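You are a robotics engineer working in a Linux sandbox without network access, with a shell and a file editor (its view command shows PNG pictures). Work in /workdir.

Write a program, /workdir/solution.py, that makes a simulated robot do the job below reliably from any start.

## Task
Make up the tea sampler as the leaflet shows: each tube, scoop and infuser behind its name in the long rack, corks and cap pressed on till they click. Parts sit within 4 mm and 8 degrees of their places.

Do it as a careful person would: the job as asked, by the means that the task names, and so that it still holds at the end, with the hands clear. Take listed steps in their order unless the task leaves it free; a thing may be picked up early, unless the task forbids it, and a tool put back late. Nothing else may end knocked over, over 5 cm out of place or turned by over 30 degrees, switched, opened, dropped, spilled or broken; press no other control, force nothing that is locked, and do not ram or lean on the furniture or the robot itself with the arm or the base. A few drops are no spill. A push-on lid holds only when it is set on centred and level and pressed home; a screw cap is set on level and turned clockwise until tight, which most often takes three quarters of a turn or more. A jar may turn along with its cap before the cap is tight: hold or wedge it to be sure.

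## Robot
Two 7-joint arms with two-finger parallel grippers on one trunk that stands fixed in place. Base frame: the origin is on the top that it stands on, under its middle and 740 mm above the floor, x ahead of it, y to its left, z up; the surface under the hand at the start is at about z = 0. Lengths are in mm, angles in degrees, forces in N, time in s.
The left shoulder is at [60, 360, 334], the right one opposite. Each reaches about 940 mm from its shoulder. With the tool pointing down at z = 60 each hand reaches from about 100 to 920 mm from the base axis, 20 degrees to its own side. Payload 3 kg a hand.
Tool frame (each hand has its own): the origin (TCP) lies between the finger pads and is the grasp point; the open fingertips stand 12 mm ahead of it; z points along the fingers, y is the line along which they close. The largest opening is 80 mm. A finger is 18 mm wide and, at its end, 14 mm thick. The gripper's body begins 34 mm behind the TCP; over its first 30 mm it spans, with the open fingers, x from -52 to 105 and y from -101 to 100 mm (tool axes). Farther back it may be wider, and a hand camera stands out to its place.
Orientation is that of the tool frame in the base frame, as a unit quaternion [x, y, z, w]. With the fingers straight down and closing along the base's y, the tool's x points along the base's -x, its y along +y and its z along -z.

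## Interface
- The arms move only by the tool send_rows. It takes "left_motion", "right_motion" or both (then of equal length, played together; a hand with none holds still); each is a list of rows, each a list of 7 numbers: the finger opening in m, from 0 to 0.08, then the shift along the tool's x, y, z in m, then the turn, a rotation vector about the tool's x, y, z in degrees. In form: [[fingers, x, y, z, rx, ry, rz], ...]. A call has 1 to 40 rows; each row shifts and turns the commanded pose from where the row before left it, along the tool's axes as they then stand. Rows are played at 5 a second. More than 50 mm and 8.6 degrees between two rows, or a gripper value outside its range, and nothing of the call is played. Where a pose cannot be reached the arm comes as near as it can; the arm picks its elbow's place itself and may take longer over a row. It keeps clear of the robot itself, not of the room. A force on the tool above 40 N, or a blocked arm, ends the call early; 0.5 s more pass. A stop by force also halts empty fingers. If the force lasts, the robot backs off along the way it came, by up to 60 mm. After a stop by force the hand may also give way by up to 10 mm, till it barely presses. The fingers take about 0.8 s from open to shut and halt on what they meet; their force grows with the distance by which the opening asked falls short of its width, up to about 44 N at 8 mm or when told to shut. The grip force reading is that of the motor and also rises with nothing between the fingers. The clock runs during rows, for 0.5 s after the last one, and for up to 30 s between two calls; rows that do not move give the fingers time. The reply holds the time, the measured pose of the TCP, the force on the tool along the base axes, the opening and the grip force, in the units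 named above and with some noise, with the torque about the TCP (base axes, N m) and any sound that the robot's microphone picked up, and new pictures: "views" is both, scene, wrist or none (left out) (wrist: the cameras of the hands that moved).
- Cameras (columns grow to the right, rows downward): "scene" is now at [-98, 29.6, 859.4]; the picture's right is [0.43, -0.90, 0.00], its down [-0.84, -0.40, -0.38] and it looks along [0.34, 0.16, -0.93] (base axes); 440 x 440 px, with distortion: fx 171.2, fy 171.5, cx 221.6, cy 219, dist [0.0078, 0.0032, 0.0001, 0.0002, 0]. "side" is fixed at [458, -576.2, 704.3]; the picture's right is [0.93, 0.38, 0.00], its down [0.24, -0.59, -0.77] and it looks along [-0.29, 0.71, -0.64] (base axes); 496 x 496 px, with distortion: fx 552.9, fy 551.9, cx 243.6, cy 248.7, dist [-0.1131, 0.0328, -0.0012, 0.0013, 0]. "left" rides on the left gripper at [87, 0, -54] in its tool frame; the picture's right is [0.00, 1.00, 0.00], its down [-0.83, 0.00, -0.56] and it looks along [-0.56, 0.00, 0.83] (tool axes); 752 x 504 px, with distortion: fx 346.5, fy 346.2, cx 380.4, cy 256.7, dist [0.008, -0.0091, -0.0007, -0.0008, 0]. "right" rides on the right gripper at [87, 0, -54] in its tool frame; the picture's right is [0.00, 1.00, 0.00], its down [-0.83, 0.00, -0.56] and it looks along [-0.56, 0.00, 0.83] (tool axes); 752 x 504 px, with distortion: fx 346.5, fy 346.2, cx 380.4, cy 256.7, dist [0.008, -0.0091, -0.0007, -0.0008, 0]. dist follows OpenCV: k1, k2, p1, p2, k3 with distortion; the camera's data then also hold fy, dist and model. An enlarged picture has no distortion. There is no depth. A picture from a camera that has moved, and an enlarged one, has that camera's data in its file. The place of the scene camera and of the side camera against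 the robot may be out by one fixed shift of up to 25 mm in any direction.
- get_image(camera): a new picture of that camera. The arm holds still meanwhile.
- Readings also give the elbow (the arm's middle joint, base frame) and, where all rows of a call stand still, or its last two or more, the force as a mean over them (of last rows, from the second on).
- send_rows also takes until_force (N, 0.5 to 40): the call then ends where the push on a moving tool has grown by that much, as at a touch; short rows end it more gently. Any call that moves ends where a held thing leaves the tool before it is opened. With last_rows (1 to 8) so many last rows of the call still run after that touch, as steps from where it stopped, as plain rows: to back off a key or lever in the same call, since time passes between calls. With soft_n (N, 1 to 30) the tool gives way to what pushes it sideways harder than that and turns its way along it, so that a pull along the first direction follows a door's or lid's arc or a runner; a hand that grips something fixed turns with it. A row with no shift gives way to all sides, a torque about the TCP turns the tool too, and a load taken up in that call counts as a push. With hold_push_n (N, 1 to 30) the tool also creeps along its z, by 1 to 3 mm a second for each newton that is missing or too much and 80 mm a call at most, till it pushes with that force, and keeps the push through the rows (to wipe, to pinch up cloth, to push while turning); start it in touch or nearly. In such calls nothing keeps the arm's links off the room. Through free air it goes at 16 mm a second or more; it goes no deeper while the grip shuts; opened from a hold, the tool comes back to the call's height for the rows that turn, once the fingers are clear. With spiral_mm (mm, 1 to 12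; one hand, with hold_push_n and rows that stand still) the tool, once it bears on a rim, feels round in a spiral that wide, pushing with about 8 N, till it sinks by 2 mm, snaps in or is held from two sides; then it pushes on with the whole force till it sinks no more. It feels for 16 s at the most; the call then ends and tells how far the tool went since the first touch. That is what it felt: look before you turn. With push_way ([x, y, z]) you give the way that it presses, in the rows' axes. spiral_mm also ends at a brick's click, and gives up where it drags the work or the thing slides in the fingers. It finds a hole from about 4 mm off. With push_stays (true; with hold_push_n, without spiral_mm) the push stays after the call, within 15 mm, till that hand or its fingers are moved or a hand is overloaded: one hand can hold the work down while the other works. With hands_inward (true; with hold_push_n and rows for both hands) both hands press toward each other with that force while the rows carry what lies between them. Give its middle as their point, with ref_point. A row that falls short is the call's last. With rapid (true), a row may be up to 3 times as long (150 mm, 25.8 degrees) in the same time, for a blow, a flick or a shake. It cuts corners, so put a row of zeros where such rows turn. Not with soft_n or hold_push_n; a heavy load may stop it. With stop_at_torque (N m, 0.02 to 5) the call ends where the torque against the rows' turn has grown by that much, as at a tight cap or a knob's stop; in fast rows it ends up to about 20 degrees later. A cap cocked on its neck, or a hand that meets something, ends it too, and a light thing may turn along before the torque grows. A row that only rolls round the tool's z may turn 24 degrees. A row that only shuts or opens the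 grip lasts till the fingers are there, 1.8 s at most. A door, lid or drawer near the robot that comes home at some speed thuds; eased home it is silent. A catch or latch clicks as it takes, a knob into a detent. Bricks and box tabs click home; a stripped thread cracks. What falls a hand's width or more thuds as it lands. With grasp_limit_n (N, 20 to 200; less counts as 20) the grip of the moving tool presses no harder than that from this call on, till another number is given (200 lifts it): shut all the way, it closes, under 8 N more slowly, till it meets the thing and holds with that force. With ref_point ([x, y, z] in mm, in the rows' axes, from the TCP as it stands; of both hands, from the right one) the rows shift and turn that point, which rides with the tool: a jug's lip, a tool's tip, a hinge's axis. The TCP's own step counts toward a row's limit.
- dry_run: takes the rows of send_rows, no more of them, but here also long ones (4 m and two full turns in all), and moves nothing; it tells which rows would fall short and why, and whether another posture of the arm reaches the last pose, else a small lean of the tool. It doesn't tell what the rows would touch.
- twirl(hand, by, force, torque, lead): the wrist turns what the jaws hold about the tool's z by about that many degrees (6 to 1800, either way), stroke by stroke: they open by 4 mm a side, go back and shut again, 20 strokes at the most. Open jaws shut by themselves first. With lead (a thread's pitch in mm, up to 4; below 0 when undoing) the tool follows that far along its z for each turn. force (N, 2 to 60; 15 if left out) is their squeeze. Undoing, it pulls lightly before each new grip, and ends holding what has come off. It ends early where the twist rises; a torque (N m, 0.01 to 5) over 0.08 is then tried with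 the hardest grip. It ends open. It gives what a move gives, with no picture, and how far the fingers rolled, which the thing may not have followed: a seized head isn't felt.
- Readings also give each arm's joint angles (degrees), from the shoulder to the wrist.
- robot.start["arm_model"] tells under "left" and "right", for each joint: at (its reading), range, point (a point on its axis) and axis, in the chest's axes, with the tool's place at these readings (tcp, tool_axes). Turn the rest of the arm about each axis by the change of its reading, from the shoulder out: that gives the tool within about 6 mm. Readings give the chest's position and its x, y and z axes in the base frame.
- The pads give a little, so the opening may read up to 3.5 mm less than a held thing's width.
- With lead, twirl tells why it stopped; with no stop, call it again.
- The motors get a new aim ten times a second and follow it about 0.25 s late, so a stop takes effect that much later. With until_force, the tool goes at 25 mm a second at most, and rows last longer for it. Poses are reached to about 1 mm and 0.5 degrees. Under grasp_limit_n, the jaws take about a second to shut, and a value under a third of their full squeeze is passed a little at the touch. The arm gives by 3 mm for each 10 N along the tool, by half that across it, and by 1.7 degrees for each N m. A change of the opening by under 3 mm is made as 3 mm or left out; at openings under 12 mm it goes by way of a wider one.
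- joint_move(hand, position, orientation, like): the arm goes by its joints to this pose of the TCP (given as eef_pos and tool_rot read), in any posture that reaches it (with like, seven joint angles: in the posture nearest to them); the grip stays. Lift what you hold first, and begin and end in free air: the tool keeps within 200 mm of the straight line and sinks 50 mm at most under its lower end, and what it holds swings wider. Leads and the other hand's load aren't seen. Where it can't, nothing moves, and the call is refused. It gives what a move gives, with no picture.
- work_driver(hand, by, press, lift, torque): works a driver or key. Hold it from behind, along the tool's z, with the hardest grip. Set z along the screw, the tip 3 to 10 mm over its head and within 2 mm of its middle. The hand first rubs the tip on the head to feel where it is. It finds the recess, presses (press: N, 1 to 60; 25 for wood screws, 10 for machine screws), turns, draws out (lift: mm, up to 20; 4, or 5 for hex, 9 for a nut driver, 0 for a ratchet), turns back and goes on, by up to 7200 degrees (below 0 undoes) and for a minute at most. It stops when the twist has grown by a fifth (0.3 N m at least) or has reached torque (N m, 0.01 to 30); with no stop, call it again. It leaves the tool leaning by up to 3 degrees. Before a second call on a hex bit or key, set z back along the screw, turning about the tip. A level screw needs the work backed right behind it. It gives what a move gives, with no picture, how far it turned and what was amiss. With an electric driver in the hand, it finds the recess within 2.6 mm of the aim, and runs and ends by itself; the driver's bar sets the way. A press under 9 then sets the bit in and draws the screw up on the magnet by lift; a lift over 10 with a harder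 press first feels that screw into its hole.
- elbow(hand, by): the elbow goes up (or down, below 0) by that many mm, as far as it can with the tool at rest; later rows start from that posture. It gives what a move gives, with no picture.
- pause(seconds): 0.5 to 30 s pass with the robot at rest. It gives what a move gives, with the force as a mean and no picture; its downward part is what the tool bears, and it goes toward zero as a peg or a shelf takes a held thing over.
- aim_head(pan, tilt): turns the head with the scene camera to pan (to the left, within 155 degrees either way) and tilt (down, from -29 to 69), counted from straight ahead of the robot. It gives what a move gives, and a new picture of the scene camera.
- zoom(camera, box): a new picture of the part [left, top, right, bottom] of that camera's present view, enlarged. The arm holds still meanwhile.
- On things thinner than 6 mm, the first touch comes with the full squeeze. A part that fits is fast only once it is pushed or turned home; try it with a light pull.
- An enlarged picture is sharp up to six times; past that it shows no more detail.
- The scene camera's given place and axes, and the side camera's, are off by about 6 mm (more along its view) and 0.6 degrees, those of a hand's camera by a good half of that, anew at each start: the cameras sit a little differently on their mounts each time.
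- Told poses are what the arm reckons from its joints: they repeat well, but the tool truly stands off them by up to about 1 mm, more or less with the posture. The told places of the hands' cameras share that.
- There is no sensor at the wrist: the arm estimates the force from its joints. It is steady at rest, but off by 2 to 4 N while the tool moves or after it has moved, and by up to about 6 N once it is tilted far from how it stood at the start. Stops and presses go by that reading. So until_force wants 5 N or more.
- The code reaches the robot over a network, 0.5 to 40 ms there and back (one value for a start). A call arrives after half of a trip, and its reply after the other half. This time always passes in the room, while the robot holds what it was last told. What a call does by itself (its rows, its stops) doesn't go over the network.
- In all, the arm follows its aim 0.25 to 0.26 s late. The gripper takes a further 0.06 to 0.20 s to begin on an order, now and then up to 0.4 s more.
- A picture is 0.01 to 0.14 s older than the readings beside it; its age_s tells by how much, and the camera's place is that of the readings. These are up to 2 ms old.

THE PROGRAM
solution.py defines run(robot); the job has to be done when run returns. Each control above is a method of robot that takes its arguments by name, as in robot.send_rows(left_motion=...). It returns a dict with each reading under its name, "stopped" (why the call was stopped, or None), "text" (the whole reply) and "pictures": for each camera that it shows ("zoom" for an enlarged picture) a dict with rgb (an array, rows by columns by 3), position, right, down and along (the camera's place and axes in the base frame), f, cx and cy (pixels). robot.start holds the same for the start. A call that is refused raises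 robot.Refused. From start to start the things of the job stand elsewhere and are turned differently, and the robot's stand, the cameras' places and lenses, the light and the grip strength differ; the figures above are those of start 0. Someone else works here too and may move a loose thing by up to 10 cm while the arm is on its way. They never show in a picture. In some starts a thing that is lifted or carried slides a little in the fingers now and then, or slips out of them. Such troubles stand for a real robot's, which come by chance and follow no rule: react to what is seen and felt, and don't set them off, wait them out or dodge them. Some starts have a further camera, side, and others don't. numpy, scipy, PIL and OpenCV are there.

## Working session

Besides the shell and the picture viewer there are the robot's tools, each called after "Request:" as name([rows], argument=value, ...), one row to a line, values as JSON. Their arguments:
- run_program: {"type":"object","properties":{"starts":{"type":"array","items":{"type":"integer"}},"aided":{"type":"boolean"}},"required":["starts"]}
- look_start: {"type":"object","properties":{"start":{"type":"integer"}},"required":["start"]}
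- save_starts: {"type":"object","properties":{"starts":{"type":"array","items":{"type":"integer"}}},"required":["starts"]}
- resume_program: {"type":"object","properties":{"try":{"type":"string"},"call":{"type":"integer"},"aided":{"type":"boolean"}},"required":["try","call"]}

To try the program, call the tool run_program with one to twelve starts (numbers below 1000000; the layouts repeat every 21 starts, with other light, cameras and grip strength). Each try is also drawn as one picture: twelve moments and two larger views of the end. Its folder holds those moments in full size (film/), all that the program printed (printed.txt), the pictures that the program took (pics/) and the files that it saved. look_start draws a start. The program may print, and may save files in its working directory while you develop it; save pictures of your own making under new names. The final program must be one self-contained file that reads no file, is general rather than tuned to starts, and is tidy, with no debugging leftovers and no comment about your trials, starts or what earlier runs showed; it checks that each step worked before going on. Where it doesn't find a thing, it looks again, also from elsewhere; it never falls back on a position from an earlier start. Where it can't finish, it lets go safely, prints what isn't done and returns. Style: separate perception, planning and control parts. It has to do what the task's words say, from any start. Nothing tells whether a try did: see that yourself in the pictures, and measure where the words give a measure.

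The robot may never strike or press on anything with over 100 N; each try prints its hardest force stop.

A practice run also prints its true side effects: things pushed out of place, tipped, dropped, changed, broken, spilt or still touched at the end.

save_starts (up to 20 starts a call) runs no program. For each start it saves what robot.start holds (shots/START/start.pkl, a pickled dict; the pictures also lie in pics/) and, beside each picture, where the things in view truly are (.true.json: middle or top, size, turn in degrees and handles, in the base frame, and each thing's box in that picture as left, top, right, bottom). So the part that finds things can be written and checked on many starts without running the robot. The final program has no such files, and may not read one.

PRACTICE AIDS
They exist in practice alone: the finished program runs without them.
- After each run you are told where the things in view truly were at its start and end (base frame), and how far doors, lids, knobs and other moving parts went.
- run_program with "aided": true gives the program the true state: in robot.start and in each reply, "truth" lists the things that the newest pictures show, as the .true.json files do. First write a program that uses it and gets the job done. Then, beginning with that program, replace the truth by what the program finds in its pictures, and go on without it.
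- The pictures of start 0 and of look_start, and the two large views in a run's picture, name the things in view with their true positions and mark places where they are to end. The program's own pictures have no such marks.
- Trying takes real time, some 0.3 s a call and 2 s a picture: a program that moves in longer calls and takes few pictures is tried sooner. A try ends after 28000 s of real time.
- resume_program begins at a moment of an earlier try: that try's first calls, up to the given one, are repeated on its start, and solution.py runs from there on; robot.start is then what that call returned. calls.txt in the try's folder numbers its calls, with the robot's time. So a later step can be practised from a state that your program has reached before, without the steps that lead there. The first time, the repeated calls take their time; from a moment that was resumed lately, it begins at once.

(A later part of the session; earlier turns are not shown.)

```bash
cd /workdir; ls dev dev/src; wc -l dev/src/*; ls runs | tail -30
```

```text
dev:
an1.py
an10.py
an11.py
an12.py
an13.py
an14.py
an15.py
an16.py
an17.py
an18.py
an19.py
an2.py
an20.py
an21.py
an22.py
an23.py
an24.py
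an25.py
an26.py
an27.py
an28.py
an29.py
an3.py
an30.py
an31.py
an32.py
an33.py
an34.py
an35.py
an36.py
an37.py
an38.py
an39.py
an4.py
an40.py
an41.py
an42.py
an43.py
an44.py
an45.py
an46.py
an47.py
an48.py
an49.py
an5.py
an50.py
an51.py
an52.py
an53.py
an54.py
an55.py
an56.py
an57.py
an58.py
an59.py
an6.py
an60.py
an61.py
an62.py
an63.py
an64.py
an7.py
an8.py
an9.py
base.py
build.sh
calib_dev.py
calls.py
collect.py
crop.py
ctx.py
data.py
drop.py
drop2.py
drop3.py
drop_sc.pkl
dropdata.py
ev2.py
ev3.py
ev4.py
ev_reach.py
finger_dev.py
flip.py
joint_dev.py
kin.py
layouts.py
log.py
m1.pkl
m13.pkl
mont.py
plan_test.py
prep.py
probe2.py
probe3.py
probe4.py
probes.pkl
probes2.pkl
probes3.pkl
sc21.pkl
sc22.pkl
sc23.pkl
sc24.pkl
sc25.pkl
sc26.pkl
sc27.pkl
sc28.pkl
sc29.pkl
sc30.pkl
sc31.pkl
sc32.pkl
sc33.pkl
sc34.pkl
sc35.pkl
sc36.pkl
sc37.pkl
sc38.pkl
sc39.pkl
sc40.pkl
sc41.pkl
sd21.pkl
sd22.pkl
sd23.pkl
sd24.pkl
sd25.pkl
sd26.pkl
sd27.pkl
sd28.pkl
sd29.pkl
sd30.pkl
sd31.pkl
sd32.pkl
sd33.pkl
sd34.pkl
sd35.pkl
sd36.pkl
sd37.pkl
sd38.pkl
sd39.pkl
sd40.pkl
sd41.pkl
show.py
slips.py
src
src_bak10
src_bak11
src_bak9
src_old
sub.py
surv_test.py
t1.py
t2.py
t_base.py
top.py
util.py
why.py
why2.py
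why3.py
why4.py
why5.py
why6.py
why7.py
why8.py

dev/src:
00_head.py
10_view.py
15_shapes.py
20_find.py
25_scene.py
30_arm.py
35_route.py
40_reach.py
45_plan.py
50_rig.py
60_skills.py
70_job.py
   119 dev/src/00_head.py
   185 dev/src/10_view.py
   156 dev/src/15_shapes.py
   217 dev/src/20_find.py
   278 dev/src/25_scene.py
   140 dev/src/30_arm.py
   134 dev/src/35_route.py
    17 dev/src/40_reach.py
   354 dev/src/45_plan.py
    89 dev/src/50_rig.py
   405 dev/src/60_skills.py
   175 dev/src/70_job.py
  2269 total
026_start111
026_start138
026_start84
026_start86
026_start88
026_start91
026_start93
026_start98
027_start147
027_start149
027_start150
027_start151
027_start153
027_start154
027_start155
027_start159
027_start162
027_start163
027_start166
027_start167
028_start166
029_start166
030_start1
030_start10
030_start100
030_start154
030_start162
030_start5
030_start8
030_start84
```

```bash
cd /workdir; cat dev/src/00_head.py dev/src/10_view.py dev/src/15_shapes.py
```

```text
"""Makes up the tea sampler in the leaflet's order: tubes, corks, scoop, infuser, cap.

Parts of this file: geometry, perception, planning, control, and the job itself.
Lengths are in mm and angles in degrees, in the robot's base frame unless said otherwise.
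"""
import copy
import itertools
from contextlib import suppress
from dataclasses import dataclass, field, replace
from functools import cached_property

import cv2
import numpy as np
from scipy import ndimage
from scipy.optimize import least_squares, linear_sum_assignment
from scipy.sparse.csgraph import dijkstra
from scipy.spatial.transform import Rotation

HANDS = ("left", "right")
UP = np.array([0.0, 0.0, 1.0])


# ======================================================================== geometry

def turn_z(angle):
    c, s = np.cos(np.radians(angle)), np.sin(np.radians(angle))
    return np.array([[c, -s, 0.0], [s, c, 0.0], [0.0, 0.0, 1.0]])


def turn_by(vector):
    """Rotation matrix of a rotation vector in degrees."""
    return Rotation.from_rotvec(vector, degrees=True).as_matrix()


def turn_of(matrix):
    """Rotation vector, in degrees, of a rotation matrix."""
    return Rotation.from_matrix(matrix).as_rotvec(degrees=True)


def wrap(angle):
    return (angle + 180.0) % 360.0 - 180.0


def dot(a, b):
    return (a * b).sum(-1)


def norm(a):
    return np.linalg.norm(a, axis=-1)


def at_height(xy, z):
    return np.array([xy[0], xy[1], z], float)


def tool_axes(yaw, lean=0.0):
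    """Fingers down, the camera facing `yaw`; a positive lean points the fingers that way too and lowers the camera."""
    return turn_z(yaw) @ np.diag([-1.0, 1.0, -1.0]) @ turn_by([0.0, -lean, 0.0])


@dataclass
class Block:
    """A box with rounded edges; with no width it is a rod, with no size a ball."""
    centre: np.ndarray
    half: tuple
    axes: np.ndarray = field(default_factory=lambda: np.eye(3))
    radius: float = 0.0

    def distance(self, points):
        inside = np.abs((points - self.centre) @ self.axes) - self.half
        return norm(np.maximum(inside, 0)) + np.minimum(inside.max(-1), 0) - self.radius


@dataclass
class Can:
    """An upright cylinder, with a coat that rounds its edges."""
    centre: np.ndarray
    low: float
    high: float
    radius: float
    coat: float = 0.0

    def distance(self, points):
        out = norm(points[..., :2] - self.centre[:2]) - self.radius
        over = np.maximum(points[..., 2] - self.high, self.low - points[..., 2])
        return np.hypot(np.maximum(out, 0), np.maximum(over, 0)) + np.minimum(np.maximum(out, over), 0) - self.coat


def least_distance(points, blocks):
    return np.min([block.distance(points).min(-1) for block in blocks], 0)


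def skin(x, y, z, pitch):
    """Points on the faces of the box that spans these three ranges."""
    ticks = [np.linspace(a, b, int(np.ceil((b - a) / pitch)) + 1) for a, b in (x, y, z)]
    grid = np.stack(np.meshgrid(*ticks, indexing="ij"), -1)
    outer = np.ones(grid.shape[:3], bool)
    outer[1:-1, 1:-1, 1:-1] = False
    return grid[outer]


HAND_BODY = np.concatenate([skin((-22, 22), (-102, 102), (-100, -34), 11), skin((-52, -28), (-19, 19), (-82, -42), 9),
                            skin((22, 72), (-6, 6), (-95, -68), 12), skin((76, 108), (-20, 20), (-76, -43), 9)])


def guard_balls(opening):
    """The balls (x, y, z, radius) by which the robot keeps a hand off itself, in the tool frame."""
    half = np.array([(0.6, opening / 2 + 3.8, -2, 12.6), (0, 79.3, -52, 20.5), (0, 63, -108.5, 32.8)])
    return np.concatenate([half, half * [1, -1, 1, 1], [(91, 0, -70.4, 16.3), (-40, 0, -62, 15.8)]])


def finger_parts(opening):
    """Points on the tips and the shanks of both fingers, in the tool frame."""
    tip = skin((-9, 9), (0, 14), (-6, 12), 4.7)
    shank = np.concatenate([skin((-9.5, 9.5), (3, 16), (-12, -8), 6), skin((-10, 10), (7, 21), (-22, -18), 7),
                            skin((-11, 11), (6, 27), (-34, -28), 7)])
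    return [(part + [0, opening / 2, 0]) * [1, side, 1] for side in (1, -1) for part in (tip, shank)]


# ======================================================================== perception: pictures and outlines

CAMERA_PLACE = np.array([87.0, 0.0, -53.6])  # of a hand's camera, in the tool frame
CAMERA_AXES = np.array([[0, 1, 0], [-0.8265, 0, -0.5629], [-0.5629, 0, 0.8265]]).T
CAMERA_SLANT = 34.3


class View:
    """A hand camera's picture, taken with the TCP at `tcp`.

    `mount` (shift and turn in the camera's axes) tells how the camera sits off its nominal place.
    """

    def __init__(self, picture, tcp, opening, mount):
        self.rgb = picture["rgb"].astype(np.float32)
        axes = np.stack([picture["right"], picture["down"], picture["along"]], 1)
        self.told_axes = Rotation.from_matrix(axes).as_matrix()
        self.tcp, self.tool_axes = tcp, self.told_axes @ CAMERA_AXES.T
        self.told_position = tcp + self.tool_axes @ CAMERA_PLACE
        self.focal = np.array([picture["f"], picture.get("fy", picture["f"])], float)
        self.centre = np.array([picture["cx"], picture["cy"]], float)
        self.dist = np.array(picture.get("dist", np.zeros(5)), float)
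        self.size = np.array(self.rgb.shape[1::-1])
        self.grey, self.white = self.rgb.mean(2), self.rgb.min(2)
        self.warmth, self.yellow = self.rgb @ np.float32([1, 0, -1]), self.rgb @ np.float32([-1.36, 4, -2.64])
        self.set_mount(mount)
        self.free = np.ones(self.grey.shape, np.uint8)  # zero where the fingers are in the way
        for part in finger_parts(opening):
            pixels = self.project(part @ self.tool_axes.T + tcp).astype(np.int32)
            cv2.fillConvexPoly(self.free, cv2.convexHull(pixels), 0)
        self.free = cv2.erode(self.free, np.ones((5, 5))).astype(np.float32)

    def set_mount(self, mount):
        self.position = self.told_position + self.told_axes @ mount[:3]
        self.axes = self.told_axes @ turn_by(mount[3:])

    def project(self, points):
        """Pixels of points; those behind the camera or far outside its field land far off the picture."""
        local = (points - self.position) @ self.axes
        depth = np.maximum(local[..., 2], 1e-3)
        x, y = np.clip(local[..., 0] / depth, -2, 2), np.clip(local[..., 1] / depth, -2, 2)
        k1, k2, p1, p2, k3 = self.dist
        r2 = x * x + y * y
        held = np.minimum(r2, 3.0)
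        gain = 1 + held * (k1 + held * (k2 + held * k3))
        bent = np.stack([x * gain + 2 * p1 * x * y + p2 * (r2 + 2 * x * x),
                         y * gain + p1 * (r2 + 2 * y * y) + 2 * p2 * x * y], -1)
        return bent * self.focal + self.centre

    def shows(self, pixels, border=2.0):
        return ((pixels >= border) & (pixels <= self.size - 1 - border)).all(-1) & (sample(self.free, pixels) > 0.5)

    def scale(self, point):
        """Pixels to a mm at this point."""
        return self.focal[0] / max((point - self.position) @ self.axes[:, 2], 1.0)

    def colours(self, points):
        """The colours at these points, and which of them the picture shows."""
        pixels = self.project(points)
        return sample(self.rgb, pixels), self.shows(pixels)

    def plan(self, grid, z):
        """The picture as a plan of the level z: colours, and where it is shown."""
        return self.colours(np.concatenate([grid, np.full(grid.shape[:2] + (1,), z)], -1))

    @cached_property
    def wood(self):
        """The tint of the table in this picture."""
        colours, shown = self.plan(grid_of(np.array([[0, -450], [430, 450]]), 8.0), 0.0)
        return np.median(tint(colours[shown] if shown.any() else self.rgb.reshape(-1, 3)), 0)


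def tint(colours):
    """Red and blue against green, on a log scale: the same in light and shade."""
    level = np.log(colours + 8)
    return level[..., ::2] - level[..., 1:2]


def grid_of(area, pitch):
    return np.stack(np.meshgrid(*[np.arange(a, b, pitch) for a, b in area.T], indexing="ij"), -1)


def in_sight(eyes, points, screens):
    """Which points can be seen from their eyes, past these blocks."""
    way = eyes - points
    rays = points[..., None, :] + np.arange(3.0, 170, 4)[:, None] * (way / norm(way)[..., None])[..., None, :]
    return least_distance(rays, screens) > 0


def sample(image, pixels):
    flat = pixels.reshape(-1, 2).astype(np.float32)
    padded = np.pad(flat, ((0, 256 - len(flat) % 256), (0, 0))).reshape(-1, 256, 2)
    values = cv2.remap(image, padded, None, cv2.INTER_LINEAR, borderMode=cv2.BORDER_REPLICATE)
    return values.reshape((-1,) + image.shape[2:])[:len(flat)].reshape(pixels.shape[:-1] + image.shape[2:])


def ring(radius, z, count=36):
    angle = np.linspace(0, 2 * np.pi, count, endpoint=False)
    return np.stack([radius * np.cos(angle), radius * np.sin(angle), np.full(count, float(z))], 1)


@dataclass
class Outline:
    """Points on a thing's edges, each with the edge's direction and the way to its lighter side (zero: it has none)."""
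    points: np.ndarray
    along: np.ndarray
    lighter: np.ndarray

    @staticmethod
    def circle(centre, radius, count=36, dark_inside=True):
        out = ring(1.0, 0, count)
        return Outline(centre + radius * out, np.cross(UP, out), out if dark_inside else -out)

    @staticmethod
    def line(a, b, lighter, count):
        a, b = np.array(a, float), np.array(b, float)
        return Outline(np.linspace(a, b, count), np.tile((b - a) / norm(b - a), (count, 1)),
                       np.tile(np.array(lighter, float), (count, 1)))

    @staticmethod
    def join(outlines):
        return Outline(*(np.concatenate([getattr(o, name) for o in outlines]) for name in ("points", "along", "lighter")))

    def where(self, keep):
        return Outline(self.points[keep], self.along[keep], self.lighter[keep])

    def placed(self, position, axes):
        return Outline(self.points @ axes.T + position, self.along @ axes.T, self.lighter @ axes.T)


def find_edges(view, outline, reach, image=None):
    """For each outline point the nearest strong edge across it: pixel, normal, step in brightness (-1: not shown)."""
    pixels = view.project(outline.points)
    along = view.project(outline.points + 0.1 * outline.along) - pixels
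    along /= np.maximum(norm(along), 1e-9)[:, None]
    normal = along[:, ::-1] * [1, -1]
    normal *= np.sign(dot(normal, view.project(outline.points + 0.1 * outline.lighter) - pixels))[:, None]
    offsets = np.arange(-np.ceil(reach) - 3, np.ceil(reach) + 3.1, 0.5)
    spots = pixels[:, None, None] + offsets[:, None, None] * normal[:, None, None] \
        + np.array([-1.0, 0, 1])[:, None] * along[:, None, None]
    profile = sample(view.grey if image is None else image, spots).mean(2)
    slope = 5 * ndimage.gaussian_filter1d(profile, 2.0, axis=1, order=1)
    peak = (slope >= np.roll(slope, 1, 1)) & (slope > np.roll(slope, -1, 1)) & (np.abs(offsets) <= reach)
    best = (np.where(peak, slope, 0) * np.exp(-0.5 * (offsets / reach) ** 2)).argmax(1).clip(1, len(offsets) - 2)
    rows = np.arange(len(best))
    before, top, after = slope[rows, best - 1], slope[rows, best], slope[rows, best + 1]
    shift = offsets[best] + 0.25 * (after - before) / np.maximum(2 * top - before - after, 1e-6)
    step = np.where(view.shows(pixels, 4) & outline.lighter.any(1), np.where(peak[rows, best], top, 0).clip(0), -1)
    return pixels + np.where(step > 0, shift, 0)[:, None] * normal, normal, step


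@dataclass
class Fit:
    values: np.ndarray
    support: float  # the share of the shown outline that lies on clear edges


def fit_outline(views, model, guess, spread, reaches, image="grey", faint=3.0):
    """Adjusts `guess` till the outline `model(values, view)` lies on the pictures' edges.

    `spread` is how far each value may be off; `reaches` are the search widths in pixels, round by round.
    """
    guess, spread = np.array(guess, float), np.array(spread, float)
    values = guess.copy()
    for reach in reaches:
        edges = [find_edges(view, model(values, view), reach, getattr(view, image)) for view in views]
        steps = np.concatenate([step for _, _, step in edges])
        clear = steps > faint

        def misfit(x):
            return np.concatenate([dot(view.project(model(x, view).points) - pixels, normal)
                                   for view, (pixels, normal, _) in zip(views, edges)])

        off = misfit(values)
        slope = np.stack([(misfit(values + 0.01 * unit) - off) / 0.01 for unit in np.eye(len(values))], 1)
        change = np.zeros(len(values))
        for width in np.geomspace(reach, reach / 2.5 if reach > 2 else 0.4, 6):
            weight = clear / (1 + ((off + slope @ change) / width) ** 2) ** 2 / max(width, 1.0) ** 2
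            change = np.linalg.solve(slope.T * weight @ slope + np.diag(spread ** -2.0),
                                     (guess - values) / spread ** 2 - slope.T * weight @ off)
        values = values + change
    on_edge = np.sum(clear & (np.abs(off + slope @ change) < max(reaches[-1] / 2, 1.0)))
    return Fit(values, on_edge / max(np.sum(steps >= 0), len(steps) / (2 * len(views)), 1))


# ======================================================================== perception: the things' shapes

TEAS = ("mint", "rose", "chamomile", "lavender", "marigold", "cornflower", "rosehip", "cinnamon")
TOOLS = ("scoop", "infuser")
RACK_TOP, RACK_FLOOR, STAND_TOP, STAND_FLOOR = 42.0, 12.0, 25.0, 6.0
HOLES = {"scoop": (-163.0, 6.5), **{tea: (36.0 * i - 126, 13.5) for i, tea in enumerate(TEAS)},
         "infuser": (163.0, 9.5)}  # place along the rack and radius
BAND_RADIUS, BAND_LOW, BAND_HIGH = 13.3, 70.2, 81.8
# Radius and height of the corners of a stopper's head and plug.
CORK_HEAD = np.array([(10.5, 12.0), (12.4, 13.0), (13.2, 15.0), (13.2, 24.5), (12.9, 25.7), (12.0, 26.7), (10.7, 27.0)])
CORK_PLUG = np.array([(9.7, 0.0), (10.75, 1.2), (10.75, 24.0)])
CAP_HEAD = np.array([(9.7, 9.0), (10.5, 10.0), (10.5, 23.5), (10.1, 24.8), (9.2, 25.7), (8.0, 26.0)])
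CAP_PLUG = np.array([(6.3, 0.0), (7.0, 1.0), (7.0, 24.0)])


def pad_outline():
    """The dark pads of the open fingers, in the tool frame."""
    lines = []
    for s in (-1, 1):
        lines += [Outline.line([9, s * 49.5, -2.5], [9, s * 49.5, 8], [0, s, 0], 12),
                  Outline.line([7, s * 48.6, -5.3], [-7, s * 48.6, -5.3], [0, s, 0], 12),
                  Outline.line([9, s * 41.5, 9.7], [9, s * 47.5, 9.7], [0, 0, 1], 6),
                  Outline.line([-9, s * 41.5, -5.15], [-9, s * 46, -5.15], [0, 0, -1], 4),
                  Outline.line([-9, s * 40.3, -3.5], [-9, s * 40.3, -1], [0, -s, 0], 3)]
    return Outline.join(lines)


def holes_outline(names, count=20):
    """The rims of these holes, in the rack's frame."""
    return Outline.join([Outline.circle(np.array([HOLES[name][0], 0, RACK_TOP]), HOLES[name][1] - 0.1, count)
                         for name in names])


def facing(eye, radius):
    """Bearing of the eye from an upright cylinder, and the half angle of the side that it sees, in radians."""
    return np.arctan2(eye[1], eye[0]), np.arccos(min(radius / max(norm(eye[:2]), 1e-6), 1.0))


def arc(radius, z, angles, lighter):
    """Part of a level circle; `lighter` is (outward, upward)."""
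    out = np.stack([np.cos(angles), np.sin(angles), 0 * angles], 1)
    return Outline(radius * out + z * UP, np.cross(UP, out), lighter[0] * out + lighter[1] * UP)


def flanks(eye, radius, low, high, count, dark_inside=True):
    """The two sides of an upright cylinder as seen from `eye`."""
    bearing, half = facing(eye, radius)
    lines = []
    for angle in (bearing - half, bearing + half):
        out = np.array([np.cos(angle), np.sin(angle), 0])
        lines.append(Outline.line(radius * out + low * UP, radius * out + high * UP, out if dark_inside else -out, count))
    return Outline.join(lines)


def band_outline(eye):
    """A tube's white paper band, in the tube's frame."""
    bearing, half = facing(eye, BAND_RADIUS)
    angles = bearing + 0.93 * half * np.linspace(-1, 1, 21)
    return Outline.join([arc(BAND_RADIUS, BAND_LOW, angles, (0, 1)), arc(BAND_RADIUS, BAND_HIGH, angles, (0, -1)),
                         flanks(eye, BAND_RADIUS, BAND_LOW + 1.5, BAND_HIGH - 1.5, 6, dark_inside=False)])


def silhouette(eye, profile, centre, count=48):
    """The edge of a dark, convex, turned body as seen from `eye`, at even angles about a point inside it."""
    depth = norm(eye - centre)
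    sight = (eye - centre) / depth
    aside = np.cross(sight, UP) + [0, 1e-9, 0]
    plane = np.array([aside, np.cross(sight, aside)]) / norm(aside)
    body = np.concatenate([ring(radius, z, 48) for radius, z in profile]) - centre
    flat = body @ plane.T * (depth / (depth - body @ sight))[:, None]
    rays, normals = ring(1, 0, count)[:, :2], ring(1, 0, 180)[:, :2]
    lengths = (flat @ normals.T).max(0) / np.maximum(rays @ normals.T, 1e-6)
    out = normals[lengths.argmin(1)] @ plane
    return Outline(centre + lengths.min(1)[:, None] * rays @ plane, np.cross(sight, out), out)


def stopper_outline(head, plug, dark_plug):
    """The outline of a stopper's dark head and of what shows of its plug, in the stopper's frame."""
    def outline(eye):
        centre = 17.0 * UP
        wide, narrow = silhouette(eye, head, centre), silhouette(eye, plug, centre)
        beyond = norm(narrow.points - centre) > norm(wide.points - centre)
        wide.points[beyond], wide.along[beyond], wide.lighter[beyond] = (
            narrow.points[beyond], narrow.along[beyond], narrow.lighter[beyond] * dark_plug)
        return wide
    return outline


def looks_in(eye, height):
    """Whether the eye is high enough to see into an opening at this height."""
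    return eye[2] - height > 0.4 * norm(eye[:2])


def scoop_outline(eye):
    """The edge of the scoop's dark hollow, in the scoop's frame: its mouth faces x. It shows only from above."""
    out = ring(1.0, 0, 48)
    points = 11.35 * out
    points[:, 2] = np.minimum(118.3 - 2.5 * points[:, 0], 108.0)
    along = np.roll(points, -1, 0) - np.roll(points, 1, 0)
    return Outline(points, along / norm(along)[:, None], out * looks_in(eye, 108))


def infuser_outline(eye):
    """The edge of the infuser's dark bore, in the infuser's frame."""
    rim = Outline.circle(100 * UP, 7.5)
    return replace(rim, lighter=rim.lighter * looks_in(eye, 100))


def seen_from(view, shape, position, axes):
    """The outline `shape(eye)` of a thing with this pose."""
    return shape((view.position - position) @ axes).placed(position, axes)


def calibrate(views, rack_pose):
    """How a hand's camera sits on its mount, from the open fingers' pads and several views of the empty rack.

    The fit's values are the mount, the rack's pose, and small shifts for what the arm reckons amiss.
    """
    pads, holes = pad_outline(), holes_outline(TEAS, 12)
    fingers = copy.copy(views[0])
    fingers.grey = np.median([view.grey for view in views], 0).astype(np.float32)
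    fingers.free = np.ones_like(fingers.free)
    on_fingers = Outline.join([pads] * 3).placed(fingers.tcp, fingers.tool_axes)

    def pads_only(values, view):
        view.set_mount(values)
        return on_fingers

    spread = [4, 4, 7, 0.3, 0.3, 0.3]
    mount = max((fit_outline([fingers], pads_only, [*shift, 0, 0, 0], spread, (14, 8, 4, 2), faint=6)
                 for shift in itertools.product((0, -3.5, 3.5, -7, 7), (0, -3.5, 3.5, -7, 7), (0, -7, 7))),
                key=lambda fit: fit.support).values

    def model(values, view):
        view.set_mount(values[:6])
        if view is fingers:
            return on_fingers
        wobble = values[10:].reshape(-1, 3)[views.index(view)]
        return holes.placed(at_height(values[6:8], values[9]) + wobble, turn_z(values[8]))

    fit = fit_outline([fingers] + views, model, np.r_[mount, rack_pose, np.zeros(1 + 3 * len(views))],
                      spread + [10, 10, 3, 0.7] + [0.4] * 3 * len(views), (12, 9, 6, 4, 3, 2, 2))
    for view in views:
        view.set_mount(fit.values[:6])
    return fit


def right_way_round(views, pose):
    """The rack's pose with its x towards the wider end hole."""
    ends = holes_outline(TOOLS, 30)
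    fits = [fit_outline(views, lambda values, view: ends.placed(at_height(values, 0), turn_z(values[2])),
                        np.add(pose, [0, 0, turn]), [0.3, 0.3, 0.1], (2, 2)) for turn in (0, 180)]
    note("way round", [round(fit.support, 2) for fit in fits])
    return np.array([pose[0], pose[1], wrap(pose[2] + 180 * (fits[1].support > fits[0].support))])
```

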